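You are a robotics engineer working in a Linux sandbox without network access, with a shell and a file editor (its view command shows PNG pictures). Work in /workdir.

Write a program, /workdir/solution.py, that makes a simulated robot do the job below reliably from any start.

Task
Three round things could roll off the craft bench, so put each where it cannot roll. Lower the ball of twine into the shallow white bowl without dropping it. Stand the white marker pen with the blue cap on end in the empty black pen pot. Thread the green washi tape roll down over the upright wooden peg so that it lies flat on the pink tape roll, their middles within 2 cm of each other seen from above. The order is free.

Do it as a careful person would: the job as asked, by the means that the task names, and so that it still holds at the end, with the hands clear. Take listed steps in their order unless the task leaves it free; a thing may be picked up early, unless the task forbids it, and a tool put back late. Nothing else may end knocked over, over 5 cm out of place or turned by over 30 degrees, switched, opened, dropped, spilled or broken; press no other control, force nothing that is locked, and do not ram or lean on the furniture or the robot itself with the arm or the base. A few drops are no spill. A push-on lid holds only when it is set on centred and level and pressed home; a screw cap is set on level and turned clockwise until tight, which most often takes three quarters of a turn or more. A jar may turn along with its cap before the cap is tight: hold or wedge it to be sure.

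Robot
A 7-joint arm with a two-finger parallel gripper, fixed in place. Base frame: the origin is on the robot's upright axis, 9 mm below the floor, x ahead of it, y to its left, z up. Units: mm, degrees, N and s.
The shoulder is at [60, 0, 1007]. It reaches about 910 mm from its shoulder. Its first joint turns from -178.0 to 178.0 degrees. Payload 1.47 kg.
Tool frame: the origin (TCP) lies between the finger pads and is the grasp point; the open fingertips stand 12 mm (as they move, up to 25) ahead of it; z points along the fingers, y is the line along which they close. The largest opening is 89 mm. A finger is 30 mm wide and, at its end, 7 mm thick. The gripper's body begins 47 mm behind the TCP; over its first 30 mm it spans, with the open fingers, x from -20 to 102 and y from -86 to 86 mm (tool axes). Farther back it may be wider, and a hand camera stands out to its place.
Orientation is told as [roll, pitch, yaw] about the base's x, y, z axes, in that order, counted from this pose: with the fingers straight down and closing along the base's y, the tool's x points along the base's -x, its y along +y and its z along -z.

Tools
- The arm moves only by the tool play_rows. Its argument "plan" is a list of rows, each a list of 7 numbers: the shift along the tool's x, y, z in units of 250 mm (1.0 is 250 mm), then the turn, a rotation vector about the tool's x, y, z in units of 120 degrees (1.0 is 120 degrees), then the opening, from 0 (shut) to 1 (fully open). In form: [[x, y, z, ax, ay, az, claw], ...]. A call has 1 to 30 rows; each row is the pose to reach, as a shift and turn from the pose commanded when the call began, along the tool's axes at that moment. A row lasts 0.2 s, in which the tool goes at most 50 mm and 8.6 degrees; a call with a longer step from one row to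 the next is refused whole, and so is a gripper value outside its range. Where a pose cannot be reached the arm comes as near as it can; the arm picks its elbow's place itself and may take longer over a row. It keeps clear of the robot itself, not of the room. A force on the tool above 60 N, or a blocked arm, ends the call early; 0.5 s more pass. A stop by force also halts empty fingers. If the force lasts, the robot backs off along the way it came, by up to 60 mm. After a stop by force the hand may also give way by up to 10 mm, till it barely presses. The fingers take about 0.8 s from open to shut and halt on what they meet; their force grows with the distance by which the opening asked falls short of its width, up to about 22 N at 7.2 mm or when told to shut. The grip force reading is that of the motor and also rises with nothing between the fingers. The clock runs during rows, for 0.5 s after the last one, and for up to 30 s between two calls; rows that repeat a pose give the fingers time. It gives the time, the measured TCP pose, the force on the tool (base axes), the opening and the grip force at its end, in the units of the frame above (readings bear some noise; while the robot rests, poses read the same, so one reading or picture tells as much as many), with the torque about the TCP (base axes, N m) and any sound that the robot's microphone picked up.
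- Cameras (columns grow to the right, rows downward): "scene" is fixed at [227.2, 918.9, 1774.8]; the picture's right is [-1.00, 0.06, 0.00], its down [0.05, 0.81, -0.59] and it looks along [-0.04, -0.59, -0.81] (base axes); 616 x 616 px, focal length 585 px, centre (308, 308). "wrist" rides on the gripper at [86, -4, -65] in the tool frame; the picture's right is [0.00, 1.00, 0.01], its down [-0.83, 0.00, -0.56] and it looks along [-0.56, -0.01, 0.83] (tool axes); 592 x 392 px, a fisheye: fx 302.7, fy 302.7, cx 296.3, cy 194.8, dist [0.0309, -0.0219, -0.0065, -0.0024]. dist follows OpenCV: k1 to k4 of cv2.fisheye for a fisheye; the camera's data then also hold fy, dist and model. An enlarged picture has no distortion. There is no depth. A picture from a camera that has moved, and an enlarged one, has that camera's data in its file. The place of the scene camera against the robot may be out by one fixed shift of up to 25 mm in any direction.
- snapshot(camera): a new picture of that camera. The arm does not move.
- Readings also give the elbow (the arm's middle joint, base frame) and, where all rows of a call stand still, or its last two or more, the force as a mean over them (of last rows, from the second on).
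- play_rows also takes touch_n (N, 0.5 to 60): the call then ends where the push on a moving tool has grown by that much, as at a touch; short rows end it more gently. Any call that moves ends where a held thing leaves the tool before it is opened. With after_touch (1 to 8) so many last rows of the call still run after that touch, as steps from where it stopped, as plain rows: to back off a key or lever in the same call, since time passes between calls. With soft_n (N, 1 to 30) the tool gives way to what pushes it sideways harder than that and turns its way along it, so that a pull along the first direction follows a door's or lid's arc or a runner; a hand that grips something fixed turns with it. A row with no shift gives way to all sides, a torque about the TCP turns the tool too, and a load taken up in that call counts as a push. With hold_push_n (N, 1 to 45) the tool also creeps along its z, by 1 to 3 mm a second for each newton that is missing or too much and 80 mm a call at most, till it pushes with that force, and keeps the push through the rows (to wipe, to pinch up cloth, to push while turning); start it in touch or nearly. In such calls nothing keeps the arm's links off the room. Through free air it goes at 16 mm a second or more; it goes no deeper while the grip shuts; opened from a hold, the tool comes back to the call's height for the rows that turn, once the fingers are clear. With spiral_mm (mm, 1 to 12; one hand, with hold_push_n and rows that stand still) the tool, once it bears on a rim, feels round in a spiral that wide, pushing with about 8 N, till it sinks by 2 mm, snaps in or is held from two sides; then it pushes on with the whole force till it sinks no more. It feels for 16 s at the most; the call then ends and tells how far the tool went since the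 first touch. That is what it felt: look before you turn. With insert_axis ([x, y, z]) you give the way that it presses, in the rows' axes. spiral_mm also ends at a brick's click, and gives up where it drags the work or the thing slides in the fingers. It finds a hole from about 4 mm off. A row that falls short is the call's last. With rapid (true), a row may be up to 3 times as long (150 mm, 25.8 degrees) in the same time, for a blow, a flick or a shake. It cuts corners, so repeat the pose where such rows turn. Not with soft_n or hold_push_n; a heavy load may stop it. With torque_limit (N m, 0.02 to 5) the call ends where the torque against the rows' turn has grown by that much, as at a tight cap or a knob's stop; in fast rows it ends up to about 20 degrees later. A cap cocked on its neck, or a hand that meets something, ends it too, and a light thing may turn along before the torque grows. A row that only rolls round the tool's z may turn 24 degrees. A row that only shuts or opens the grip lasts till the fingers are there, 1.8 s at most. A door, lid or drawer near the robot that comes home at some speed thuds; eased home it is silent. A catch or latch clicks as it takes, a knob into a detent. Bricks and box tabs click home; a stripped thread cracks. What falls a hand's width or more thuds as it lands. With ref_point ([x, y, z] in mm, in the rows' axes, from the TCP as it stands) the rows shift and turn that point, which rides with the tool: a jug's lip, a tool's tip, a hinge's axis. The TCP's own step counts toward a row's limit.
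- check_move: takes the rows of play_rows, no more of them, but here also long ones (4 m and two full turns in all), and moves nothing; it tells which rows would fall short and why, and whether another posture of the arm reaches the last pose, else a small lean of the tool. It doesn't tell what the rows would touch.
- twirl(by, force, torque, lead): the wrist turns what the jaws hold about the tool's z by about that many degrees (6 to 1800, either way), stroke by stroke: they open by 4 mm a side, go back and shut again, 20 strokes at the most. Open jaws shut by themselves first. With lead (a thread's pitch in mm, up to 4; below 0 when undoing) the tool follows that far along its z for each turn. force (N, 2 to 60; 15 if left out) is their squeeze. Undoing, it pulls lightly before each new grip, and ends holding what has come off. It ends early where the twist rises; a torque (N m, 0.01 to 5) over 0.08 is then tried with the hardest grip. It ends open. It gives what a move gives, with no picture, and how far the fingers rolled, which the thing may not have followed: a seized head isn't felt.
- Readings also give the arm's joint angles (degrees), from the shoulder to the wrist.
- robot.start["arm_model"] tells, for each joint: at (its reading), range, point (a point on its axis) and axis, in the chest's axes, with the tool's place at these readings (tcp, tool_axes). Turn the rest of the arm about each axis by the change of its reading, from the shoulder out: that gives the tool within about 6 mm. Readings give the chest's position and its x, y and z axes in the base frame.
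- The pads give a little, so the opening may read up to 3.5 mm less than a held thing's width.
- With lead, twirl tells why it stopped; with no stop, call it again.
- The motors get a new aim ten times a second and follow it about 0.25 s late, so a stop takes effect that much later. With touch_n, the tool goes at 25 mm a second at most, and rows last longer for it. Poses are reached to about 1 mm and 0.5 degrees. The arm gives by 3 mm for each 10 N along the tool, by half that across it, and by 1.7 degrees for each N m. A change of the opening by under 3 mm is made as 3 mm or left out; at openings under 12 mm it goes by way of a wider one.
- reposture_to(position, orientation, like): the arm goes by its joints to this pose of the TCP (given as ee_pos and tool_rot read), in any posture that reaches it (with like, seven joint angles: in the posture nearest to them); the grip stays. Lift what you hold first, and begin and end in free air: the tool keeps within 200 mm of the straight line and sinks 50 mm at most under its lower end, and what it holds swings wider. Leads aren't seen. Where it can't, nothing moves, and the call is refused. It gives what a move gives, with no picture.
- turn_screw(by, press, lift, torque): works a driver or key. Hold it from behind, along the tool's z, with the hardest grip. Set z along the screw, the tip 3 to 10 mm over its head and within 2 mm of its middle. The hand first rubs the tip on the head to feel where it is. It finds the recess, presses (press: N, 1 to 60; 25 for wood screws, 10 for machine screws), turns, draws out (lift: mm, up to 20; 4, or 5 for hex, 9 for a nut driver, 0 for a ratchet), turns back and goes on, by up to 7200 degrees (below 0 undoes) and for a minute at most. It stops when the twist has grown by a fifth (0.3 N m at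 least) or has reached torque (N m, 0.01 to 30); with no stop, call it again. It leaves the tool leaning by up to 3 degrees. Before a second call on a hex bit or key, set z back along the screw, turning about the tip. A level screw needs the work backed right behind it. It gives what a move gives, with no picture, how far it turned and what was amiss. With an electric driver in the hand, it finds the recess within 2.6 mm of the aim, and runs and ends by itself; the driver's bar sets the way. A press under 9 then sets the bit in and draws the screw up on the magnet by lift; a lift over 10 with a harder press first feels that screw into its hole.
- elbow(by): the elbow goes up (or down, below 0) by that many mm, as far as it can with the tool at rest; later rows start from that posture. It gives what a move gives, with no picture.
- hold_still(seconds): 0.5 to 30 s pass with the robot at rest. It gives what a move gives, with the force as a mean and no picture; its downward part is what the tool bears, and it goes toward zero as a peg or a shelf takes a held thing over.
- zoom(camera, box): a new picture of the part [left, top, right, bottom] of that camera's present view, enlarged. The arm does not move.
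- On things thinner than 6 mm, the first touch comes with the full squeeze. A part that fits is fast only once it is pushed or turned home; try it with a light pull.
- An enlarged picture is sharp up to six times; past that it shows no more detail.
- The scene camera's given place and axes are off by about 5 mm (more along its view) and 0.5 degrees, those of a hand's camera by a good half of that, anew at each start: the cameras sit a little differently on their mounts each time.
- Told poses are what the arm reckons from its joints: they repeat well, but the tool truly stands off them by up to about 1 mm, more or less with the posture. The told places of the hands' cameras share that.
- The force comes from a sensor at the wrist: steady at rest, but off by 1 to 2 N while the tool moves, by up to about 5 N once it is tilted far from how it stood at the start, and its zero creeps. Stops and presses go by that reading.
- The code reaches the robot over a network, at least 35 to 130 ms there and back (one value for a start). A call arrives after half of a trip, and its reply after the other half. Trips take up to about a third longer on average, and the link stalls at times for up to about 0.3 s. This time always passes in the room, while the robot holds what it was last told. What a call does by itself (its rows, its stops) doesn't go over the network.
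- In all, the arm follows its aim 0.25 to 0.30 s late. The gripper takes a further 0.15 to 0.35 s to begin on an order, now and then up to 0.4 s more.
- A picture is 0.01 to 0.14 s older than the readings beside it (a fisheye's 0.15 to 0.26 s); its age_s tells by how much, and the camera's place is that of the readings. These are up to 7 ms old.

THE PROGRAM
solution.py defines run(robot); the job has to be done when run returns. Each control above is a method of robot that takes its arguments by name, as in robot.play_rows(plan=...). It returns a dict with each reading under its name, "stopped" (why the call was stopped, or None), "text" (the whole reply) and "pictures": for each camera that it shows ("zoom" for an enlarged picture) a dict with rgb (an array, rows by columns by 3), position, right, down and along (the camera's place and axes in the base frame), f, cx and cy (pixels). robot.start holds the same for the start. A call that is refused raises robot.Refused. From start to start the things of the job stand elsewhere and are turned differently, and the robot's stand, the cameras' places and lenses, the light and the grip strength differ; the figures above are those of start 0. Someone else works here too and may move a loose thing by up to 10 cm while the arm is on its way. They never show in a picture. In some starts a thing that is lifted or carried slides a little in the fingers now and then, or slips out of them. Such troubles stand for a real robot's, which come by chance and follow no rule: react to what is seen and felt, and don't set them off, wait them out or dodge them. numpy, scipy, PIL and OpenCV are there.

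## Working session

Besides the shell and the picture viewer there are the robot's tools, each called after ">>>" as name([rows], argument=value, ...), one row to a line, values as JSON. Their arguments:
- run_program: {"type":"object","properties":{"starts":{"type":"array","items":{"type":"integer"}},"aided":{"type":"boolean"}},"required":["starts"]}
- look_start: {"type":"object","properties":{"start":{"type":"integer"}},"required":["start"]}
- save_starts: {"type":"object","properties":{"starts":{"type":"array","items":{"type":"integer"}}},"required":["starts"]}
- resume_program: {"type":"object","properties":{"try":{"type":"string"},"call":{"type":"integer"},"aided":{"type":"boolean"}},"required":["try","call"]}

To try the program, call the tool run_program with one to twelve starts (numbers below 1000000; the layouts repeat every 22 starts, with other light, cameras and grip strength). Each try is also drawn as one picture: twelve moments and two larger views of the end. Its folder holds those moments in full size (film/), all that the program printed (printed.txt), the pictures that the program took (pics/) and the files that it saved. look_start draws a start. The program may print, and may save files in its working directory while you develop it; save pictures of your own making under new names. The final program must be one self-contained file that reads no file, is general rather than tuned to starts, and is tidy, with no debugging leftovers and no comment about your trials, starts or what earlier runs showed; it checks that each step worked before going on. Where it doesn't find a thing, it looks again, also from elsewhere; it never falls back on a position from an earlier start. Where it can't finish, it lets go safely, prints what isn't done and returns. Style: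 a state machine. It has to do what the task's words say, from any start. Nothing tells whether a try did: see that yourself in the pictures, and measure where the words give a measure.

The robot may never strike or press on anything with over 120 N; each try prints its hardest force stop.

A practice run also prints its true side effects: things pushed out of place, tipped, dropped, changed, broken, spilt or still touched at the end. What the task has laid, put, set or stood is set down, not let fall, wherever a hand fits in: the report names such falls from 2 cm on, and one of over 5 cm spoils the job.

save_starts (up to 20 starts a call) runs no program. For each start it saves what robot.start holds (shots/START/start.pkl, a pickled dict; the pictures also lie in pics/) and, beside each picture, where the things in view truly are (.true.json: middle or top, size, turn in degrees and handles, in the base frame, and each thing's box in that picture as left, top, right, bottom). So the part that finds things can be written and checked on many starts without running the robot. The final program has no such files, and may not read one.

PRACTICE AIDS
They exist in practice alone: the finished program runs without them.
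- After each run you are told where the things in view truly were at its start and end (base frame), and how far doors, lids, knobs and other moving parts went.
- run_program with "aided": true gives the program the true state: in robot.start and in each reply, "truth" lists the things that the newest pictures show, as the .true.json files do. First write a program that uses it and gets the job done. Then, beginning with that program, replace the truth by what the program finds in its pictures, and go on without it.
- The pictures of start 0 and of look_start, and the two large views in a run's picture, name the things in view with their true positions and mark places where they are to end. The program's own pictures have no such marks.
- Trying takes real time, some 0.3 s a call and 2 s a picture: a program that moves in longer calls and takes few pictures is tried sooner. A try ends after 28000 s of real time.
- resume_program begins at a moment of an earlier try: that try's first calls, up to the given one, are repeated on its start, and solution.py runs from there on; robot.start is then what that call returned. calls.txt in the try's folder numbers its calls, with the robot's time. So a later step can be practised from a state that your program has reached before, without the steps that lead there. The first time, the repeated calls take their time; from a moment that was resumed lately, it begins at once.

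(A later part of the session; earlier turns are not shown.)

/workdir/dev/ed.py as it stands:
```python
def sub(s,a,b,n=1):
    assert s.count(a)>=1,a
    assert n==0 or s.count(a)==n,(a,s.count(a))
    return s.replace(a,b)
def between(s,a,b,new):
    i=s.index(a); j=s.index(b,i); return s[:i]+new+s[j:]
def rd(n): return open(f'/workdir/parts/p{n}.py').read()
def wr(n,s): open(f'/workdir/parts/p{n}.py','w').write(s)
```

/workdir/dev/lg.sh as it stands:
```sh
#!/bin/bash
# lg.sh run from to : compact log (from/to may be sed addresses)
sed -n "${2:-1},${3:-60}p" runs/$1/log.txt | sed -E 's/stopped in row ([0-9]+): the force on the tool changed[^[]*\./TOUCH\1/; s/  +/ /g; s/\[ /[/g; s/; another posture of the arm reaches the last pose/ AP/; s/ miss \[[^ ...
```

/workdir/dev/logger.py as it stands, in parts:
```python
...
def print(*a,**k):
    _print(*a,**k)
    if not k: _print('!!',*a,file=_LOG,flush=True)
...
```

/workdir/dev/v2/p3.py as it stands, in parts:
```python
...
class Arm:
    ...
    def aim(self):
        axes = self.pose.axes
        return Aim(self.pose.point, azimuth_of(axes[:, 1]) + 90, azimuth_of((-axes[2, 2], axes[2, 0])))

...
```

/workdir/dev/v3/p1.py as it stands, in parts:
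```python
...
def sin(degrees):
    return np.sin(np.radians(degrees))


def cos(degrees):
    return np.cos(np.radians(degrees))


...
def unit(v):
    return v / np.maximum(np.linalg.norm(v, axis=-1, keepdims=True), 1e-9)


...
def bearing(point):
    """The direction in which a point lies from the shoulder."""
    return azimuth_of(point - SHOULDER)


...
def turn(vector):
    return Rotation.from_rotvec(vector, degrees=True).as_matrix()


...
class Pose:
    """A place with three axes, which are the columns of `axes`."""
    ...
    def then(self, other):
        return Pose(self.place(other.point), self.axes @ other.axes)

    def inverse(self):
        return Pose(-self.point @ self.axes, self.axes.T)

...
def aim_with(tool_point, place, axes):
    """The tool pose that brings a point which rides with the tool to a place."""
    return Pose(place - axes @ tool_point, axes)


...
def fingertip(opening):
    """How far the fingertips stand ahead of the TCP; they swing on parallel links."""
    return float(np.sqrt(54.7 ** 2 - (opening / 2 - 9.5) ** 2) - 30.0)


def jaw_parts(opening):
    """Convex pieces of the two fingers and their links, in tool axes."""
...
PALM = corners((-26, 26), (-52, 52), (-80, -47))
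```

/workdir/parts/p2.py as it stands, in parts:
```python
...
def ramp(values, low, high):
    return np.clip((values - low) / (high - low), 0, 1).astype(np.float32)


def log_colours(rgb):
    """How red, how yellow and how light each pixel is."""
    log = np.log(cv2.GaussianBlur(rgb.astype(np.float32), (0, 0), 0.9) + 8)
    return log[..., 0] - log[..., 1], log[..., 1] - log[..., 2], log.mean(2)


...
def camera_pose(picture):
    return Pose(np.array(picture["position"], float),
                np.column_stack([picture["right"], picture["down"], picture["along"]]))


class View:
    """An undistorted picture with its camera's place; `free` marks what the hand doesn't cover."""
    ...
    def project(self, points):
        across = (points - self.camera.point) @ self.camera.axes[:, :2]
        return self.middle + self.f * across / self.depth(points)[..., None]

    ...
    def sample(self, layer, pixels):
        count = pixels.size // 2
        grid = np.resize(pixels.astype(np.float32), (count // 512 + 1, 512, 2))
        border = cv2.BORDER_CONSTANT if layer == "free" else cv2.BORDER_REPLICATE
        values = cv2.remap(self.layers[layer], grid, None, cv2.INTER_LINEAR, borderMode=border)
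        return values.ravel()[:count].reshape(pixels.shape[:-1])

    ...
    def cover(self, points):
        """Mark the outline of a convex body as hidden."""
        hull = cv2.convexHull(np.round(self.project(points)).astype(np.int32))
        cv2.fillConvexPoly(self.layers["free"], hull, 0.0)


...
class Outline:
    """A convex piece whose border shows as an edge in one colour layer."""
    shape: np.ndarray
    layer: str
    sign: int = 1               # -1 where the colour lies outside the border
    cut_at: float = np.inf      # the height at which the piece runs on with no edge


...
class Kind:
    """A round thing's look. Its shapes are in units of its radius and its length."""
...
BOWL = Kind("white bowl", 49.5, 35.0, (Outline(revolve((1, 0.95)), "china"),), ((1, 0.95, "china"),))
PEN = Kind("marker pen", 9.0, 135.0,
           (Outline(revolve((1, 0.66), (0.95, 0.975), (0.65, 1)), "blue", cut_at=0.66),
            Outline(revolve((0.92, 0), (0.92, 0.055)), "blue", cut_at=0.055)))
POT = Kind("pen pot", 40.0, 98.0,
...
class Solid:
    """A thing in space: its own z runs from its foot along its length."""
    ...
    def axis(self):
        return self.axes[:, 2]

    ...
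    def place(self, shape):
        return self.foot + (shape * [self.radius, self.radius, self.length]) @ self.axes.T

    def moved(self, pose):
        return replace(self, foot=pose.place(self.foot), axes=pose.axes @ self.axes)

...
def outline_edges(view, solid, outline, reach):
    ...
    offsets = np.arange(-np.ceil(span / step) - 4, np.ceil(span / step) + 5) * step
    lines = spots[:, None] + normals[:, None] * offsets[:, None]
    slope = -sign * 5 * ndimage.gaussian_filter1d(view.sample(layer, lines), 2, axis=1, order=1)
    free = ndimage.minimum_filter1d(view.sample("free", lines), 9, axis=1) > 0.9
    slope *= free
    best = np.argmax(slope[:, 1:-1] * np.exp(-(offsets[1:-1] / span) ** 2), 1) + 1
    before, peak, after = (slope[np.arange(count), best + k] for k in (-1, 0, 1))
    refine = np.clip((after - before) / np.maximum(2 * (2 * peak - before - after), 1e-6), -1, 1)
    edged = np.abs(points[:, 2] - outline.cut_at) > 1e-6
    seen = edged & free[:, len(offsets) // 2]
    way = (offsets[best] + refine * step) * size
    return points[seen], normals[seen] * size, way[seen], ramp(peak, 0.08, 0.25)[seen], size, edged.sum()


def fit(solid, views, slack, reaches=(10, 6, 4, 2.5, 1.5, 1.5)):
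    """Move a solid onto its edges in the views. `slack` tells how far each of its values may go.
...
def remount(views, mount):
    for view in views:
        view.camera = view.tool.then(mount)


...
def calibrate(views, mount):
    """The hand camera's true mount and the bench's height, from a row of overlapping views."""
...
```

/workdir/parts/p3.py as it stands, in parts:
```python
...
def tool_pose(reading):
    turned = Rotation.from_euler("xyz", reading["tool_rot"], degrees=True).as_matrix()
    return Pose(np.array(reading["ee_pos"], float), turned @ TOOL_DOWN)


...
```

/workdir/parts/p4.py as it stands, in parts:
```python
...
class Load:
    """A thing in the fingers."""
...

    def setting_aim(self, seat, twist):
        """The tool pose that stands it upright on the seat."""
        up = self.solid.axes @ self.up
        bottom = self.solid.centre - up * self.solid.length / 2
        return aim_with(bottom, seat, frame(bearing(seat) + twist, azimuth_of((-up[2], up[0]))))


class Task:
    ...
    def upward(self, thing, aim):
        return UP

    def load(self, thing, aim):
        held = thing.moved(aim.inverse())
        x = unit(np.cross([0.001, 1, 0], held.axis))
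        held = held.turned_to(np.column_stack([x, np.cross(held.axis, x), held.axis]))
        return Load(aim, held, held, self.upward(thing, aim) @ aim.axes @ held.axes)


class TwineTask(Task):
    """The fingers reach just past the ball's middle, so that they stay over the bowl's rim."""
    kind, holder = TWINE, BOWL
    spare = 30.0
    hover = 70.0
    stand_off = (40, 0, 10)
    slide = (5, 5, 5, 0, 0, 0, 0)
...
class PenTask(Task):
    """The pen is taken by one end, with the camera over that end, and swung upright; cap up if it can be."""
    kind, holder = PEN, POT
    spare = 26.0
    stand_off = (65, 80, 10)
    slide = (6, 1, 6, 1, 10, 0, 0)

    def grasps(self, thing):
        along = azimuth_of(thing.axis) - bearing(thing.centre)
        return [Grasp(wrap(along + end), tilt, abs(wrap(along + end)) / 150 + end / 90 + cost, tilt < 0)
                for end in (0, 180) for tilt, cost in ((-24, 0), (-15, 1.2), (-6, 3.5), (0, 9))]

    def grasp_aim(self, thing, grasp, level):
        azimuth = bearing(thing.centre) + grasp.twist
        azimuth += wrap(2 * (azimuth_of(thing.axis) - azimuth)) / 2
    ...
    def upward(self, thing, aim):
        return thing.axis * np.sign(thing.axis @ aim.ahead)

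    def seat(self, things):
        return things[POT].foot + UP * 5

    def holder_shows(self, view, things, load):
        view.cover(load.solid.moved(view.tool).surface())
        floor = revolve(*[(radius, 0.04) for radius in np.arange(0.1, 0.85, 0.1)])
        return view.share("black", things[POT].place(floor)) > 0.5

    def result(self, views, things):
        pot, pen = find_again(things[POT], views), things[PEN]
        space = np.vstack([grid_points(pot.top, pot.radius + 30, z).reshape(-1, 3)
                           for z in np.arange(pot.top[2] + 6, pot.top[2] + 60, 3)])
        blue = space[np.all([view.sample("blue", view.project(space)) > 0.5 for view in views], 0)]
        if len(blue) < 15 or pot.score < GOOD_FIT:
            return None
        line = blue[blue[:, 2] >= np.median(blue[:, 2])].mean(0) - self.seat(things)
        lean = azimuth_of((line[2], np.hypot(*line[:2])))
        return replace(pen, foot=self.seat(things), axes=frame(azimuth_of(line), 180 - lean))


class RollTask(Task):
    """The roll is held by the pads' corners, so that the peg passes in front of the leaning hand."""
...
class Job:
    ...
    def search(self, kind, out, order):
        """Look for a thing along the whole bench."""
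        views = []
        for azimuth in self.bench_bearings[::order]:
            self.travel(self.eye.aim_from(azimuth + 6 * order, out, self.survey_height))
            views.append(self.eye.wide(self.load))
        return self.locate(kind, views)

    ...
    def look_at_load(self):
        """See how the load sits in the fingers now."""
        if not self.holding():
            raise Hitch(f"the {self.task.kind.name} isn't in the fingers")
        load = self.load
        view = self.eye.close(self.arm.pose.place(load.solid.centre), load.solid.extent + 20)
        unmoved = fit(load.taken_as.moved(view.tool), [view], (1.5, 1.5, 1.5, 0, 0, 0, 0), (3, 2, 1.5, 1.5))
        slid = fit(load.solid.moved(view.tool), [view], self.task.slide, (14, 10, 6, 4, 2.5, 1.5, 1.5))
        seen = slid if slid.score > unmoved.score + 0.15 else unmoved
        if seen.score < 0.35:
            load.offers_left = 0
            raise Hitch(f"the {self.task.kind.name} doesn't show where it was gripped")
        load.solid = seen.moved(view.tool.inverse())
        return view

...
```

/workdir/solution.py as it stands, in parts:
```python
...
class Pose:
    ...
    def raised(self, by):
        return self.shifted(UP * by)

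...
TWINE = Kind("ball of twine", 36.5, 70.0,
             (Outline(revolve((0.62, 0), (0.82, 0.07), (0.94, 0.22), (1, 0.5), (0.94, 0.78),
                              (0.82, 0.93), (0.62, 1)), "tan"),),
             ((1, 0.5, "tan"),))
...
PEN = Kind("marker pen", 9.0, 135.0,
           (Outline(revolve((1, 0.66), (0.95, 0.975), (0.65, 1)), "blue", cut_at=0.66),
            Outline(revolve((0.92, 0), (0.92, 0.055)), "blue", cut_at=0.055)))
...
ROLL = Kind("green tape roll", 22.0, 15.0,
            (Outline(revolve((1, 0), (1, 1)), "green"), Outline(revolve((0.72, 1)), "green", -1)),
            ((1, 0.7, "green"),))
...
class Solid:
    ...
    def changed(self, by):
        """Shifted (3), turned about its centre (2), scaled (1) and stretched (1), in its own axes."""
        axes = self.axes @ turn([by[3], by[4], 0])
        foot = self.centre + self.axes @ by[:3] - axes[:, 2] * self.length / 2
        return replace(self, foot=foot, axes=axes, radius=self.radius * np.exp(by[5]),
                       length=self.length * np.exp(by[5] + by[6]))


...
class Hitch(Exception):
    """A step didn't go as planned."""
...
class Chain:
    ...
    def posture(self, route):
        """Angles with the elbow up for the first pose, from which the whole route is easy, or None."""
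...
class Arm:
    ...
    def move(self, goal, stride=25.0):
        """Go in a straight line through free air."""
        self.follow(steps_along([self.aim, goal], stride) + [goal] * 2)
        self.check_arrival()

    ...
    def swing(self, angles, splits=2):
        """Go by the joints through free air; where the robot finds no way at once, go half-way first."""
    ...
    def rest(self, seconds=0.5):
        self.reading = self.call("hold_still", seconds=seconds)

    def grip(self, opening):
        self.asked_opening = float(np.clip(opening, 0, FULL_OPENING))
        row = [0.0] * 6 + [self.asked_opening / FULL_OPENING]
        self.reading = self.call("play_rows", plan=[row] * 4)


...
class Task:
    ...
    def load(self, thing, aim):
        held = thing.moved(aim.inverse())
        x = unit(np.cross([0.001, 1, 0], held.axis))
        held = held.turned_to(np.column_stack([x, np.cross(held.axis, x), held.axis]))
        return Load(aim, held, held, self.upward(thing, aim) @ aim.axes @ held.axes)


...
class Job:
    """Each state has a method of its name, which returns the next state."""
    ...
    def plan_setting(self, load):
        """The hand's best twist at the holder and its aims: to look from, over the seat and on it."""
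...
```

```bash
cd /workdir && cat > dev/fault.py <<'E'


# ======== development only: injected faults
_RNG=np.random.default_rng(); _FAULT={}; _KINDS=['slide','slide2','droplow','dropmid']
def _fault(self):
    k=self.task.kind
    if k not in _FAULT: _FAULT[k]=_RNG.choice(_KINDS)
    return _FAULT[k]
def _drop(self):
    print('INJECTED',_FAULT[self.task.kind],self.task.kind.name); _FAULT[self.task.kind]=None
    self.arm.grip(self.arm.opening+12); self.arm.grip(0); self.arm.rest(1.5)
def _slide(self):
    k=self.task.kind; sg=_RNG.choice([-1,1],7); sg[2]=1
    by=np.array({TWINE:[4,0,7,0,10,0,0],PEN:[3,0,8,0,12,0,0],ROLL:[5,0,3,0,10,0,0]}[k])*sg
    if k is PEN: by[2]*=-np.sign(self.load.up[2])
    print('INJECTED',_FAULT[k],k.name,by); _FAULT[k]=None
    self.load.solid=self.load.taken_as=self.load.solid.changed(by)
_c,_sd=Job.carry,Job.set_down
def _carry(self):
    f=_fault(self)
    if f=='slide': _slide(self)
    if f=='droplow': _drop(self); raise Hitch('left')
    if f=='dropmid':
        tw,aims=self.plan_setting(self.load); q=self.arm.chain.posture(aims)
        self.arm.move(self.arm.aim.raised(30)); self.arm.swing(self.arm.angles*.7+q*.3); _drop(self); raise Hitch('left')
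    return _c(self)
def _set_down(self):
    if _fault(self)=='slide2': _slide(self)
    return _sd(self)
Job.carry,Job.set_down=_carry,_set_down
E
cat > build.sh <<'E'
#!/bin/bash
# ./build.sh [dev|fault]: joins parts/p*.py into solution.py; dev appends the logger, fault also the injector
cd /workdir; cat parts/p?.py > solution.py; [ -n "$1" ] && cat dev/logger.py >> solution.py; [ "$1" = fault ] && cat dev/fault.py >> solution.py; python3 -m py_compile solution.py && wc -l solution.py
E
./build.sh fault
```

```text
1566 solution.py
```

>>> run_program(starts=[23], aided=true)

```text
start 23: the program ran to its end; ended at 312 s after 222 calls; force stops 0; side effects: none; picture: runs/020_start23/film.png
truly, at the start (base frame, mm): ball of twine middle [530.0, 197.0, 870.0], turned -28.0 degrees; bead dish middle [679.0, 132.0, 853.0], turned 48.0 degrees; marker pen middle [215.0, 518.0, 844.0], turned 76.0 degrees; pen pot middle [170.0, 697.0, 885.0], turned 54.0 degrees; washi tape roll middle [461.0, 464.0, 843.0], turned 11.0 degrees; washi tape roll middle [388.0, 571.0, 856.0], turned -121.0 degrees
truly, at the end (base frame, mm): ball of twine middle [679.0, 133.0, 877.0], turned -82.0 degrees; bead dish middle [680.0, 132.0, 853.0], turned 48.0 degrees; marker pen middle [176.0, 686.0, 904.0], turned -66.0 degrees; pen pot middle [170.0, 697.0, 885.0], turned 54.0 degrees; washi tape roll middle [385.0, 570.0, 872.0], turned 6.0 degrees; washi tape roll middle [389.0, 571.0, 856.0], turned -121.0 degrees; red blending brush middle [821.0, 284.0, 877.0], turned -97.0 degrees; blue blending brush middle [770.0, 359.0, 877.0], turned -53.0 degrees; green card middle [912.0, 221.0, 835.0], turned -49.0 degrees; end of the washi roll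 middle [678.0, 388.0, 843.0], turned -46.0 degrees; green blending brush middle [865.0, 327.0, 877.0], turned -60.0 degrees; washi tape roll middle [684.0, 416.0, 843.0], turned -46.0 degrees
truly, parts that move: folded card front turns from 0 (shut) to 180 (open) degrees: 31 at the start, 31 to 31 on the way, 31 at the end; red ink pad lid turns from 0 (shut) to 178 (open) degrees: -0 at the start, -0 to -0 on the way, -0 at the end; blue ink pad lid turns from 0 (shut) to 178 (open) degrees: -0 at the start, -0 to -0 on the way, -0 at the end
INJECTED slide2 ball of twine [-4  0  7  0 10  0  0]
INJECTED dropmid green tape roll
CARRY: left
INJECTED slide marker pen [  3   0  -8   0 -12   0   0]
SET_DOWN: the marker pen met nothing to rest on
ball of twine: in its place
green tape roll: in its place
marker pen: in its place
```

```bash
cd /workdir && n=$(grep -n "INJECTED slide2 ball" runs/020_start23/log.txt | head -1 | cut -d: -f1); W=170 dev/lg.sh 020_start23 $n $((n+16)); n=$(grep -n "INJECTED slide marker" runs/020_start23/log.txt | head -1 | cut -d: -f1); W=170 dev/lg.sh 020_start23 $((n-4)) $((n+62)) | grep -v repo; python3 -c "
import cv2
im=cv2.imread('runs/020_start23/fits.png'); print(im.shape); cv2.imwrite('view/a.png',im[-810:-0,:])"
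```

```text
!! INJECTED slide2 ball of twine [-4 0 7 0 10 0 0]
== set_down ball of twine
49 play 4 t66 [674.9 134.8 926.8] F [-0.2 -0.1 -0.8] op 72.3 q [10 39 0 67 4 78 42] ball[673 136 916 10]tool[-0.9 0. 11. ]
 fit look_at_load ball of twine c[676.8 134.1 923.6] ax[0 0 100] r38.4 l73.6 s0.41 d [-1.6 1.3 0.9] tool [2.3 -0.1 2.8]
 fit look_at_load ball of twine c[672.7 136.7 917.4] ax[0 0 100] r38.4 l73.6 s0.94 d [-5.6 3.9 -5.3] tool [-1.8 -0. 9.6]
52 play 3 t68 [680. 130.5 931.9] F [0. 0. -1.1] op 72.3 q [10 40 0 64 4 80 42] ball[678 132 921 10]tool[-1.1 -0.2 11.1]
 fit look_at_load ball of twine c[681.7 129.9 928.7] ax[0 0 100] r38.4 l73.6 s0.38 d [-1.6 1.3 0.9] tool [2.2 -0.1 2.8]
 fit look_at_load ball of twine c[677.6 132.6 922.6] ax[0 0 100] r38.4 l73.6 s0.96 d [0. 0.1 0.1] tool [-1.8 -0.1 9.5]
 fit holder_shows white bowl c[677.9 132.4 852.7] ax[0 0 100] r51.8 l36.5 s0.96 d [-0.1 0.2 -0. ] tool [7. -0.1 78.8]
54 play 13 t72 [680.2 130.6 898.5] F [-0.2 -0.1 -0.8] op 72.3 q [10 40 0 68 4 75 41] ball[678 132 888 10]tool[-1.3 0. 10.7]
55 play 25 t75 [681. 130.6 888.8] F [0. 0. 0.4] op 72.3 q [10 41 0 69 4 74 41] stopped in row 14: the force on the tool changed by as much as was asked; the commanded pos
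56 play 4 t77 [681. 130.6 888.9] F [-0.2 0. -0.1] op 83.1 q [10 41 0 69 4 74 41] ball[679 133 877 0]tool[-1.5 -0.9 12.2]
57 play 7 t79 [680.3 130.7 944.9] F [0. -0.1 0.2] op 83.1 q [10 40 0 62 4 82 42] 
== check ball of twine
164 play 6 t221 [227.1 566.6 895.3] F [0. -0.2 -0.4] op 20.4 q [72 41 1 68 -1 85 -1] pen[215 518 876 0]tool[-43.4 -0.1 31.5]
 fit look_at_load marker pen c[213.9 517.1 874.3] ax[23 97 0] r9.2 l137.6 s0.76 d [-0.9 -0.5 0.3] tool [-44.3 -0.6 33.1]
 fit look_at_load marker pen c[213.7 516.6 874. ] ax[23 97 0] r9.2 l137.6 s0.77 d [-1.1 -1. 0.1] tool [-44.7 -0.6 33.5]
!! INJECTED slide marker pen [3 0 -8 0 -12 0 0]
== carry marker pen
 route (40, 1, 0)
166 play 4 t222 [227. 566.5 936.3] F [0.2 -0.3 -0.5] op 20.4 q [72 40 1 62 -1 91 -1] pen[215 518 916 0]tool[-43.1 -0. 32.5]
 fit look_at_load marker pen c[191.3 594.6 1025.6] ax[-1 0 100] r9.2 l137.6 s0.60 d [-1.1 -1.2 -1.8] tool [-54.6 -0.4 30.8]
 fit look_at_load marker pen c[192.4 595.8 1027.2] ax[-5 -4 100] r9.2 l137.6 s0.61 d [0.1 -0. -0.1] tool [-52.9 -0.4 32.3]
 fit look_again pen pot c[171.2 699.6 883.7] ax[0 0 100] r41.4 l99.0 s0.90 d [1. 2.8 0. ] tool [-193.3 -86.1 101.4]
== set_down marker pen
176 play 8 t234 [153.4 678.2 1072.8] F [0.3 -0.3 -0.5] op 20.4 q [87 16 5 109 -121 51 134] pen[172 701 1028 102]tool[-43.3 0. 31.7]
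 fit look_at_load marker pen c[170.9 700.6 1016.8] ax[-1 1 100] r9.2 l137.6 s0.56 d [-1. -1.3 -1.7] tool [-54.5 -0.5 30.8]
 fit look_at_load marker pen c[171.2 700.8 1017.6] ax[-3 -1 100] r9.2 l137.6 s0.56 d [0.2 0.3 0.8] tool [-53.7 -0.4 31. ]
 share black 0.99
178 play 30 t240 [152.9 678.6 984. ] F [0.2 -0.4 -0.4] op 20.4 q [90 24 3 111 -126 57 145] pen[171 701 939 102]tool[-43.5 -0.1 31. ]
179 play 4 t242 [153.2 678.4 975.8] F [0.1 -0.3 -0.2] op 20.4 q [90 25 3 111 -127 58 145] pen[172 701 931 102]tool[-43.3 0.3 31.6]
180 play 26 t248 [153.2 678.3 952.7] F [0.1 -0.2 1. ] op 20.4 q [90 28 3 111 -128 60 148] pen[172 701 908 102]tool[-43.2 0.2 31.6]
181 play 7 t250 [153.3 678.3 1073.5] F [0.1 -0.5 -0.5] op 20.4 q [87 16 5 109 -121 51 134] pen[172 701 1028 102]tool[-44. 0.2 31.7]
!! SET_DOWN: the marker pen met nothing to rest on
== recover marker pen
182 play 4 t251 [153.3 678.3 1073.2] F [0.3 -0.3 -0.6] op 20.4 q [87 16 5 109 -121 51 134] 
== carry marker pen
 route (90, 2, 0)
183 play 6 t254 [153.4 677.9 1162.9] F [0.1 -0.5 -0.5] op 20.4 q [85 10 6 104 -112 45 121] pen[172 701 1118 102]tool[-43.3 -0.2 31.9]
 fit look_at_load marker pen c[271.7 668.6 1027. ] ax[-1 0 100] r9.2 l137.6 s0.59 d [0.4 -1.5 -1.6] tool [-54.4 -0.5 30.9]
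 fit look_at_load marker pen c[271.6 669. 1028.2] ax[-1 -3 100] r9.2 l137.6 s0.59 d [-0.1 0.5 1.3] tool [-53.2 -0.5 31.2]
 fit look_again pen pot c[169.1 699.3 883.7] ax[0 0 100] r41.4 l99.0 s0.97 d [-2. -0.3 0. ] tool [-194.7 -94.2 90.3]
== set_down marker pen
198 play 8 t272 [178.7 673.4 1072.8] F [0.3 -0.4 -0.5] op 20.4 q [62 16 8 109 119 48 -136] pen[168 701 1027 102]tool[-44.1 -0.2 32. ]
 fit look_at_load marker pen c[168.3 699.2 1016.6] ax[-1 -1 100] r9.2 l137.6 s0.52 d [0.6 -1.5 -1.7] tool [-54.5 -0.5 30.7]
 fit look_at_load marker pen c[168.3 699. 1018.1] ax[-1 -3 100] r9.2 l137.6 s0.54 d [0.1 -0.4 1.4] tool [-53.1 -0.5 30.5]
 share black 0.99
200 play 30 t278 [179.4 673.1 984.5] F [0.3 -0.2 -0.3] op 20.4 q [63 24 5 111 125 54 -147] pen[169 700 939 102]tool[-43.9 -0.2 31.3]
201 play 4 t280 [179.1 673.2 975.8] F [0.3 -0.4 -0.4] op 20.4 q [63 25 5 111 125 55 -148] pen[169 700 931 102]tool[-43.2 0.1 31. ]
202 play 25 t286 [179.2 673.3 952.6] F [0.4 0.2 0.7] op 20.4 q [63 28 5 111 126 57 -150] stopped in row 25: the force on the tool changed by as much as was asked; the com
203 play 4 t288 [179.2 673.3 952.7] F [0.4 -0.2 0.1] op 31.2 q [63 28 5 111 126 57 -150] pen[176 686 904 116]tool[-48. 1.4 15.5]
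204 play 12 t291 [179.5 673.3 1071.6] F [0.4 -0.1 -0.2] op 31.2 q [63 16 7 109 120 48 -136] 
== check marker pen
 route (0, 1, 0)
(1890, 1890, 3)Traceback (most recent call last):
  File "<string>", line 3, in <module>
    im=cv2.imread('runs/020_start23/fits.png'); print(im.shape); cv2.imwrite('view/a.png',im[-810:-0,:])
                                                                 ~~~~~~~~~~~^^^^^^^^^^^^^^^^^^^^^^^^^^^^
cv2.error: OpenCV(4.12.0) /io/opencv/modules/imgcodecs/src/loadsave.cpp:1146: error: (-215:Assertion failed) !_img.empty() in function 'imwrite'
```

View /workdir/view/a.png

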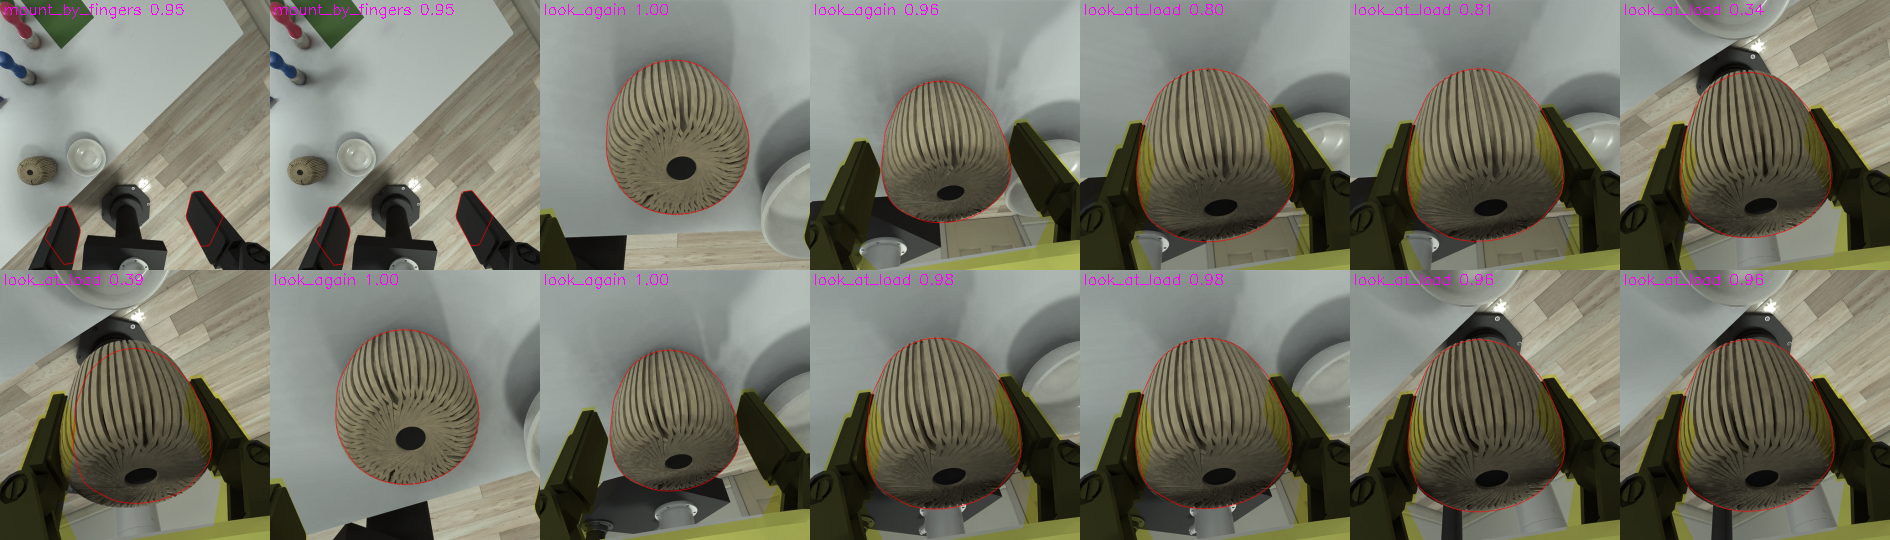

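```bash
cd /workdir && cat > dev/penpics.py <<'E'
import glob,re,cv2,numpy as np
def held(d,name='marker'):
    fs=sorted(glob.glob(d+'/pics/*zoom.png')); k=-1; out=[]
    for l in open(d+'/log.txt'):
        if re.match(r'\d+ +zoom',l): k+=1
        if 'fit look_at_load '+name in l and fs[k] not in out: out.append(fs[k])
    return out
if __name__=='__main__':
    rows=[]
    for d in ('runs/020_start23','runs/019_start42'):
        f=held(d); f=f[:3] if '23' in d else f[-3:]
        ims=[cv2.imread(x) for x in f]; print([i.shape for i in ims])
        rows.append(np.hstack([cv2.resize(i[int(i.shape[0]*.2):int(i.shape[0]*.8),int(i.shape[1]*.25):int(i.shape[1]*.7)],(320,420)) for i in ims]))
    cv2.imwrite('view/b.png',np.hstack(rows))
E
python3 dev/penpics.py
```

```text
[(592, 592, 3), (592, 592, 3), (592, 592, 3)]
[(592, 592, 3), (592, 592, 3), (592, 592, 3)]
```

View /workdir/view/b.png

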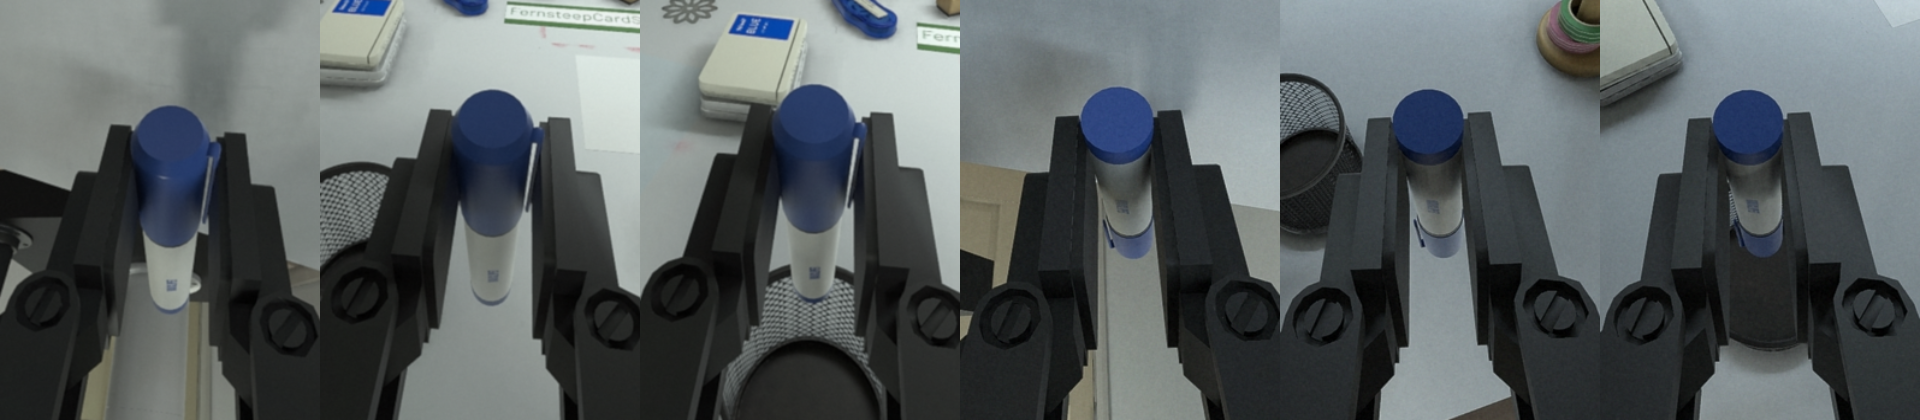

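```bash
cd /workdir && cat > dev/heldset.py <<'E'
"""Collects held-load views (with calibrated mounts) from runs into /tmp/held.pkl"""
import sys,re,glob,json,pickle
exec(''.join(open(f).read() for f in sorted(glob.glob('/workdir/parts/p*.py'))))
def pic(f): return dict(json.load(open(f[:-3]+'json')),rgb=cv2.imread(f)[:,:,::-1].copy())
out=[]
for d in sys.argv[1:]:
    st=pickle.load(open(d+'/start.pkl','rb')); tm=tool_pose(st).inverse().then(camera_pose(st['pictures']['wrist']))
    fs=sorted(glob.glob(d+'/pics/*zoom.png')); k=-1; sv={}; mount=None; last=None; stop=0
    for l in open(d+'/log.txt'):
        if re.match(r'\d+ +repo',l): stop+=1
        m=re.search(r' op (\S+)',l)
        if m: op=float(m[1])
        if re.match(r'\d+ +zoom',l):
            k+=1; sv[stop]=fs[k]
        if 'locate' in l and mount is None:
            vs=[View(p,camera_pose(p).then(tm.inverse())) for p in map(pic,sv.values())]; vs.sort(key=lambda v:bearing(v.camera.point))
            mount,lev=calibrate(vs,tm); white=np.median([v.white for v in vs],0)
        m=re.match(r'\s+fit look_at_load (.*?) c\[(.*?)\] ax\[(.*?)\] r(\S+) l(\S+) s(\S+)',l)
        if m and last!=k:
            last=k; t=camera_pose(pic(fs[k])).then(tm.inverse())
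            out.append(dict(f=fs[k],name=m[1],c=np.array(m[2].split(),float),ax=unit(np.array(m[3].split(),float)),r=float(m[4]),l=float(m[5]),op=op,white=white,tool=(t.point,t.axes),mount=(mount.point,mount.axes)))
pickle.dump(out,open('/tmp/held.pkl','wb')); print(len(out))
E
python3 dev/heldset.py runs/019* runs/018*
cat > dev/heldtest.py <<'E'
import sys,re,glob,json,pickle,os,time
os.environ['OMP_NUM_THREADS']='1'; os.environ['OPENBLAS_NUM_THREADS']='1'
exec(''.join(open(f).read() for f in sorted(glob.glob('/workdir/parts/p*.py'))))
np.set_printoptions(precision=1,suppress=True,linewidth=200)
from types import SimpleNamespace as NS
def one(a):
    i,e=a; rng=np.random.default_rng(i); task={t.kind.name:t for t in (TwineTask(),RollTask(),PenTask())}[e['name']]
    v=View(dict(json.load(open(e['f'][:-3]+'json')),rgb=cv2.imread(e['f'])[:,:,::-1].copy()),Pose(*e['tool']),e['white']); remount([v],Pose(*e['mount']))
    for p in jaw_parts(e['op'])+[PALM]: v.cover(v.tool.place(p))
    x=unit(np.cross([.3,.5,.1],e['ax'])); true=task.load(Solid(task.kind,e['c']-e['ax']*e['l']/2,np.column_stack([x,np.cross(e['ax'],x),e['ax']]),e['r'],e['l']),v.tool)
    s=true.solid; up=np.sign(s.axis[0]) if task.kind is PEN else 1; grip=s.centre+s.axis*up*(s.length/2-22) if task.kind is PEN else s.centre; res=[]
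    for k in range(5):
        R=turn([0,rng.uniform(-14,14)*(k>0),0]); sh=rng.uniform(-1,1,3)*{PEN:[4,0,10],TWINE:[6,0,9],ROLL:[6,0,5]}[task.kind]*(k>0)
        g=s.moved(Pose(grip-R@grip+s.axes@sh,R)); ld=Load(v.tool,g,g,true.up)
        j=NS(load=ld,task=task,holding=lambda:True,eye=NS(close=lambda *a:v),arm=NS(pose=v.tool)); t=time.time()
        try: Job.look_at_load(j); h=0
        except Hitch: h=1
        o=ld.solid; err=((o.centre-o.axis*up*o.length/2)-(s.centre-s.axis*up*s.length/2))@s.axes if task.kind is PEN else (o.centre-s.centre)@s.axes
        res.append([*err,np.degrees(np.arccos(min(1,o.axis@s.axis))),h,o.score,time.time()-t])
    return e['name'],np.array(res),e['f']
if __name__=='__main__':
    from multiprocessing import Pool
    E=[e for e in pickle.load(open('/tmp/held.pkl','rb')) if len(sys.argv)<2 or e['name'][:4] in sys.argv[1:]]
    R=Pool(2).map(one,list(enumerate(E)))
    for n in sorted({r[0] for r in R}):
        A=np.array([r[1] for r in R if r[0]==n])
        for lab,B in (('still',A[:,0]),('slid',A[:,1:].reshape(-1,7))):
            print(n[:4],lab,len(B),'|x y z ang| p50',np.percentile(abs(B[:,:4]),50,0),'p90',np.percentile(abs(B[:,:4]),90,0),'max',abs(B[:,:4]).max(0),'hitch',int(B[:,4].sum()),'score min/med %.2f %.2f'%(B[:,5].min(),np.median(B[:,5])),'t %.2f'%B[:,6].mean())
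E
python3 dev/heldtest.py
```

```text
116
ball still 38 |x y z ang| p50 [0.1 0.  0.1 0. ] p90 [0.3 0.1 0.2 1. ] max [0.8 0.2 0.3 1.1] hitch 0 score min/med 0.70 0.99 t 0.01
ball slid 152 |x y z ang| p50 [1.2 0.1 0.3 5.6] p90 [ 2.8  0.4  1.7 12.8] max [ 6.6  1.  11.6 13.9] hitch 0 score min/med 0.44 0.97 t 0.01
gree still 37 |x y z ang| p50 [0.1 0.  0.2 0. ] p90 [0.1 0.1 0.3 1.1] max [0.2 0.1 0.5 1.5] hitch 0 score min/med 0.80 0.98 t 0.02
gree slid 148 |x y z ang| p50 [0.4 0.1 0.9 7. ] p90 [ 0.9  0.3  2.4 12. ] max [ 5.1  0.7  5.7 13.9] hitch 0 score min/med 0.57 0.94 t 0.02
mark still 41 |x y z ang| p50 [0.1 0.1 0.2 0. ] p90 [0.2 0.5 0.6 1.3] max [0.4 1.7 0.9 1.6] hitch 0 score min/med 0.49 0.63 t 0.01
mark slid 164 |x y z ang| p50 [12.4  0.2  3.4  5.7] p90 [24.2  0.8  7.7 12.1] max [36.2  1.7 12.3 16.8] hitch 1 score min/med 0.00 0.61 t 0.01
```

```bash
cd /workdir && cp parts/*.py dev/v3/ && cat > /tmp/e.py <<'E'
exec(open('/workdir/dev/ed.py').read())
s=rd(2)
s=sub(s,'''    cut_at: float = np.inf      # the height at which the piece runs on with no edge
''','''    cut_at: float = np.inf      # the height at which the piece runs on into another
    seam: bool = False          # whether the colour ends there, which shows from the piece's own side
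''')
s=sub(s,'"blue", cut_at=0.66)','"blue", cut_at=0.66, seam=True)')
s=sub(s,'"blue", cut_at=0.055)','"blue", cut_at=0.055, seam=True)')
s=sub(s,'''    edged = np.abs(points[:, 2] - outline.cut_at) > 1e-6
''','''    edged = np.abs(points[:, 2] - outline.cut_at) > 1e-6
    camera_height = (view.camera.point - solid.foot) @ solid.axis / solid.length
    edged |= outline.seam and (camera_height > outline.cut_at) == (shape[:, 2].mean() > outline.cut_at)
''')
wr(2,s)
s=rd(4)
s=sub(s,'''        slid = fit(load.solid.moved(view.tool), [view], self.task.slide, (14, 10, 6, 4, 2.5, 1.5, 1.5))
''','''        slid = max((fit(guess.moved(view.tool), [view], self.task.slide) for guess in load.slid_guesses()),
                   key=lambda solid: solid.score)
''')
s=sub(s,'''    def setting_aim(self, seat, twist):''','''    def slid_guesses(self):
        """The solid as last seen, and also shifted along itself and swivelled between the pads."""
        pads = np.array([0, 0, fingertip(2 * self.solid.radius) - 10])
        for shift, swivel in product((0, -6, 6), (0, -6, 6, -12, 12)):
            yield self.solid.moved(aim_with(pads, pads + self.solid.axis * shift, turn([0, swivel, 0])))

    def setting_aim(self, seat, twist):''')
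wr(4,s)
E
python3 /tmp/e.py; python3 dev/heldtest.py
```

```text
ball still 38 |x y z ang| p50 [0.1 0.  0.1 0. ] p90 [0.3 0.1 0.2 1. ] max [0.8 0.2 0.3 1.1] hitch 0 score min/med 0.70 0.99 t 0.08
ball slid 152 |x y z ang| p50 [0.9 0.  0.2 4.1] p90 [ 2.   0.3  0.7 10.8] max [ 3.2  1.1  2.  18. ] hitch 0 score min/med 0.69 0.99 t 0.08
gree still 37 |x y z ang| p50 [0.1 0.  0.2 0. ] p90 [0.1 0.1 0.3 1.1] max [0.2 0.1 0.5 1.5] hitch 0 score min/med 0.80 0.98 t 0.15
gree slid 148 |x y z ang| p50 [0.4 0.1 0.6 2.9] p90 [0.7 0.4 1.7 7.7] max [ 1.1  0.6  2.7 13.2] hitch 0 score min/med 0.77 1.00 t 0.15
mark still 41 |x y z ang| p50 [0.3 0.3 0.6 0.7] p90 [30.   0.8  9.  14.9] max [42.2  1.6 15.7 19.5] hitch 0 score min/med 0.46 0.70 t 0.11
mark slid 164 |x y z ang| p50 [21.1  0.3  6.4 11.4] p90 [42.8  0.8 16.6 20.7] max [52.6  1.7 37.6 29.6] hitch 0 score min/med 0.38 0.74 t 0.11
```

```bash
cd /workdir && cat > /tmp/prof.py <<'E'
import sys,re,glob,json,pickle
exec(''.join(open(f).read() for f in sorted(glob.glob('/workdir/parts/p*.py'))))
cols=[]
for e in pickle.load(open('/tmp/held.pkl','rb')):
    if e['name'][:4]!='mark': continue
    v=View(dict(json.load(open(e['f'][:-3]+'json')),rgb=cv2.imread(e['f'])[:,:,::-1].copy()),Pose(*e['tool']),e['white']); remount([v],Pose(*e['mount']))
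    up=e['ax']*np.sign(e['ax']@v.tool.axes[:,0]); a,b=v.project(np.array([e['c']+up*e['l']/2,e['c']-up*e['l']/2])); d=b-a; n=d[::-1]*[1,-1]
    t,s=np.meshgrid(np.linspace(-.5,1.6,260),np.linspace(-.18,.18,44),indexing='ij'); P=(a+t[...,None]*d+s[...,None]*n).astype(np.float32)
    r,y,l=[x-w for x,w in zip(log_colours(v.rgb),v.white)]
    ims=[cv2.remap(v.rgb[:,:,::-1].copy(),P,None,1)]+[np.repeat((cv2.remap(L.astype(np.float32),P,None,1)*255).astype(np.uint8)[...,None],3,2) for L in (v.layers['blue'],ramp(-y-r,.05,.25))]
    c=np.vstack(ims); c[:,-1]=(0,0,255); cols.append(c)
cv2.imwrite('view/b.png',np.hstack(cols))
E
python3 /tmp/prof.py
```

```text
(no output)
```

View /workdir/view/b.png

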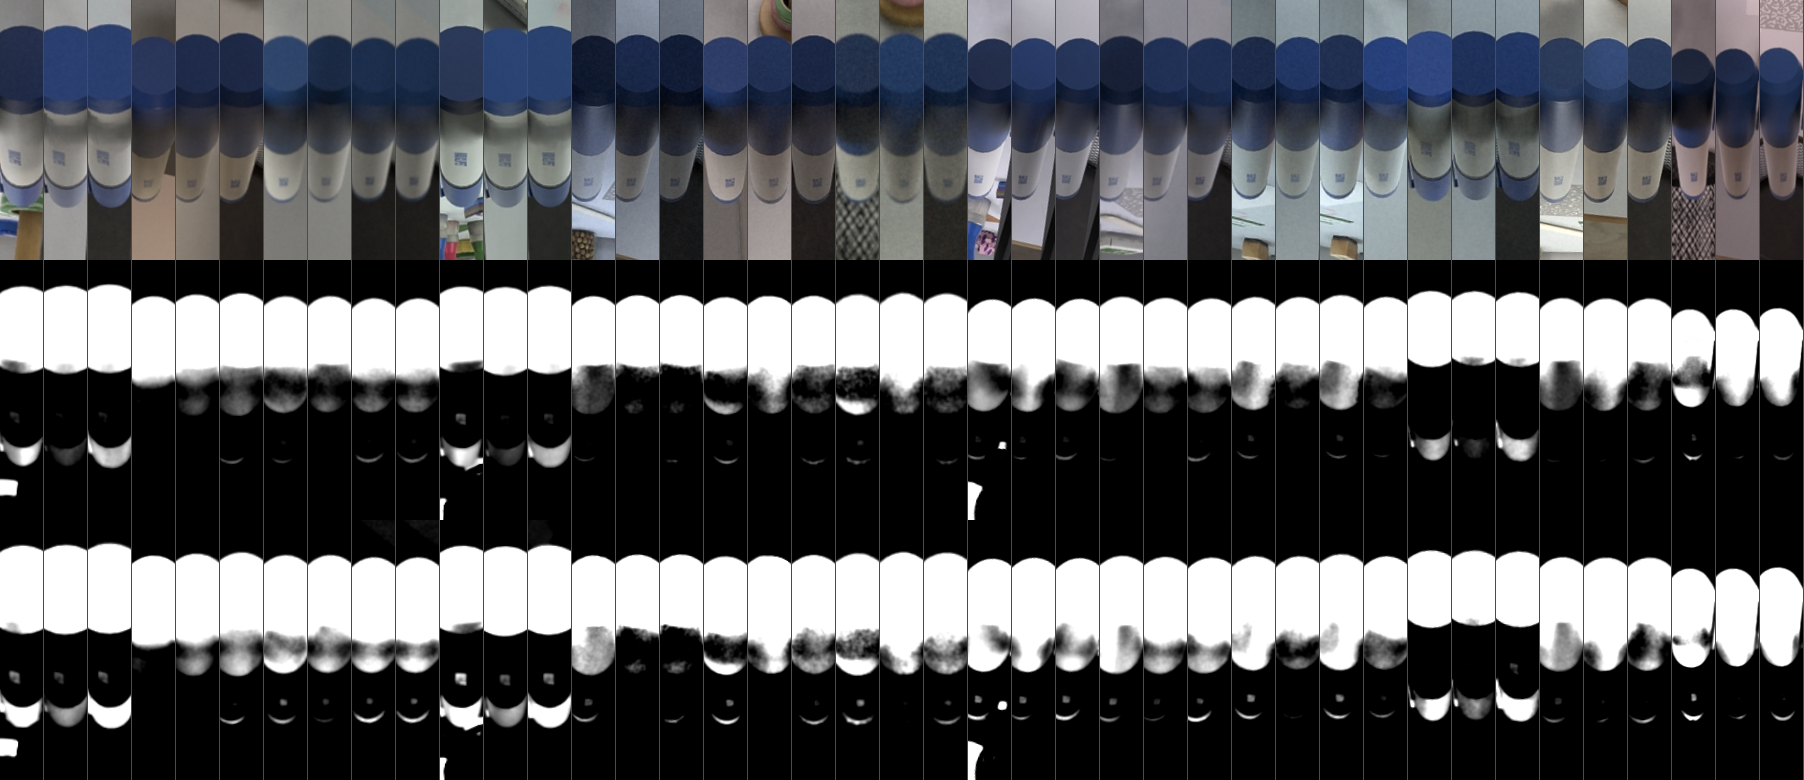

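```bash
cd /workdir && cp dev/v3/*.py parts/ && cat > /tmp/e.py <<'E'
exec(open('/workdir/dev/ed.py').read())
s=rd(4)
s=between(s,'        unmoved = fit(load.taken_as','        if seen.score < 0.35:','''        seen = self.task.as_held(view, load)
''')
s=sub(s,'''        return Load(aim, held, held, self.upward(thing, aim) @ aim.axes @ held.axes)
''','''        return Load(aim, held, held, self.upward(thing, aim) @ aim.axes @ held.axes)

    def as_held(self, view, load):
        """The load as the view shows it; it counts as slid only where that fits clearly better."""
        unmoved = fit(load.taken_as.moved(view.tool), [view], (1.5, 1.5, 1.5, 0, 0, 0, 0), (3, 2, 1.5, 1.5))
        guesses = [load.solid.moved(view.tool.raised(by)) for by in (0, -7, 7)]
        slid = max((fit(guess, [view], self.slide) for guess in guesses), key=lambda solid: solid.score)
        return slid if slid.score > unmoved.score + 0.15 else unmoved
''')
s=sub(s,'''    slide = (6, 1, 6, 1, 10, 0, 0)
''','')
s=sub(s,'''        return thing.axis * np.sign(thing.axis @ aim.ahead)
''','''        return thing.axis * np.sign(thing.axis @ aim.ahead)

    def as_held(self, view, load):
        """Seen nearly end on, the pen shows three arcs: its near end and the two ends of its light barrel."""
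        toward = np.sign(load.up[2])
        near, far = PEN_BARREL[::-int(toward)]
        arcs = [((1 + toward) / 2, -0.7 if toward > 0 else -0.92, "blue", 1), (near, 0.95, "light", 1),
                (far, 0.92, "light", -1)]
        moves = np.array(list(product(np.arange(-5, 5.1, 1), np.arange(-16, 16.1, 1), np.arange(-16, 16.1, 0.5))))
        pen = load.taken_as.moved(view.tool)
        pads = pen.centre + pen.axis * toward * (pen.length / 2 - 22)
        facing = np.sign((view.camera.point - pads) @ pen.axes[:, 0])
        onward = unit(view.project(pen.centre) - view.project(pads)) * view.f / 150
        swivels, shifts = turn(moves[:, 2:] * pen.axes[:, 1]), moves[:, :2] @ pen.axes[:, ::2].T
        scores = np.zeros(len(moves))
        for height, side, layer, sign in arcs:
            arc = pen.place(np.array([(facing * side * cos(a), side * sin(a), height) for a in range(-40, 41, 20)]))
            pixels = view.project((pads + shifts)[:, None] + (arc - pads) @ swivels.transpose(0, 2, 1))
            step = sign * (view.sample(layer, pixels + onward) - view.sample(layer, pixels - onward))
            scores += np.tanh(np.median(step, 1) / 0.15) / len(arcs)
        best = np.argmax(scores - np.linalg.norm(moves / [4, 10, 12], axis=1) * 0.08)
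        return replace(pen.moved(aim_with(pads, pads + shifts[best], swivels[best])), score=float(scores[best]))
''')
wr(4,s)
s=rd(2)
s=sub(s,'PEN = Kind(','PEN_BARREL = (0.055, 0.66)\nPEN = Kind(')
wr(2,s)
E
python3 /tmp/e.py; python3 dev/heldtest.py
```

```text
multiprocessing.pool.RemoteTraceback: 
"""
Traceback (most recent call last):
  File "/workdir/dev/heldtest.py", line 16, in one
    try: Job.look_at_load(j); h=0
         ~~~~~~~~~~~~~~~~^^^
  File "<string>", line 1237, in look_at_load
  File "<string>", line 989, in as_held
ValueError: slice step cannot be zero
"""

The above exception was the direct cause of the following exception:

Traceback (most recent call last):
  File "/workdir/dev/heldtest.py", line 24, in <module>
    R=Pool(2).map(one,list(enumerate(E)))
ValueError: slice step cannot be zero
```

```bash
cd /workdir && sed -i 's/np.sign(thing.axis @ aim.ahead)/np.sign(thing.axis @ aim.axes[:, 0])/' parts/p4.py && python3 dev/heldtest.py 2>&1 | tail -6
```

```text
ball still 38 |x y z ang| p50 [0.1 0.  0.1 0. ] p90 [0.3 0.1 0.2 1. ] max [0.8 0.2 0.3 1.1] hitch 0 score min/med 0.70 0.99 t 0.02
ball slid 152 |x y z ang| p50 [1.2 0.1 0.2 5.6] p90 [ 2.4  0.3  0.8 12.8] max [ 4.6  1.1  8.1 13.9] hitch 0 score min/med 0.67 0.97 t 0.02
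gree still 37 |x y z ang| p50 [0.1 0.  0.2 0. ] p90 [0.1 0.1 0.3 1.1] max [0.2 0.1 0.5 1.5] hitch 0 score min/med 0.80 0.98 t 0.04
gree slid 148 |x y z ang| p50 [0.4 0.1 0.9 7. ] p90 [ 0.9  0.3  2.4 12. ] max [ 5.1  0.7  5.7 13.9] hitch 0 score min/med 0.57 0.94 t 0.04
mark still 41 |x y z ang| p50 [1.  0.  1.  0.9] p90 [7.  0.  4.6 4.4] max [23.4  0.   9.1 11.6] hitch 0 score min/med 0.61 0.98 t 0.04
mark slid 164 |x y z ang| p50 [1.5 0.  3.1 1.3] p90 [12.3  0.1  7.9  7.7] max [54.2  0.4 28.8 25.7] hitch 0 score min/med 0.62 0.98 t 0.04
```

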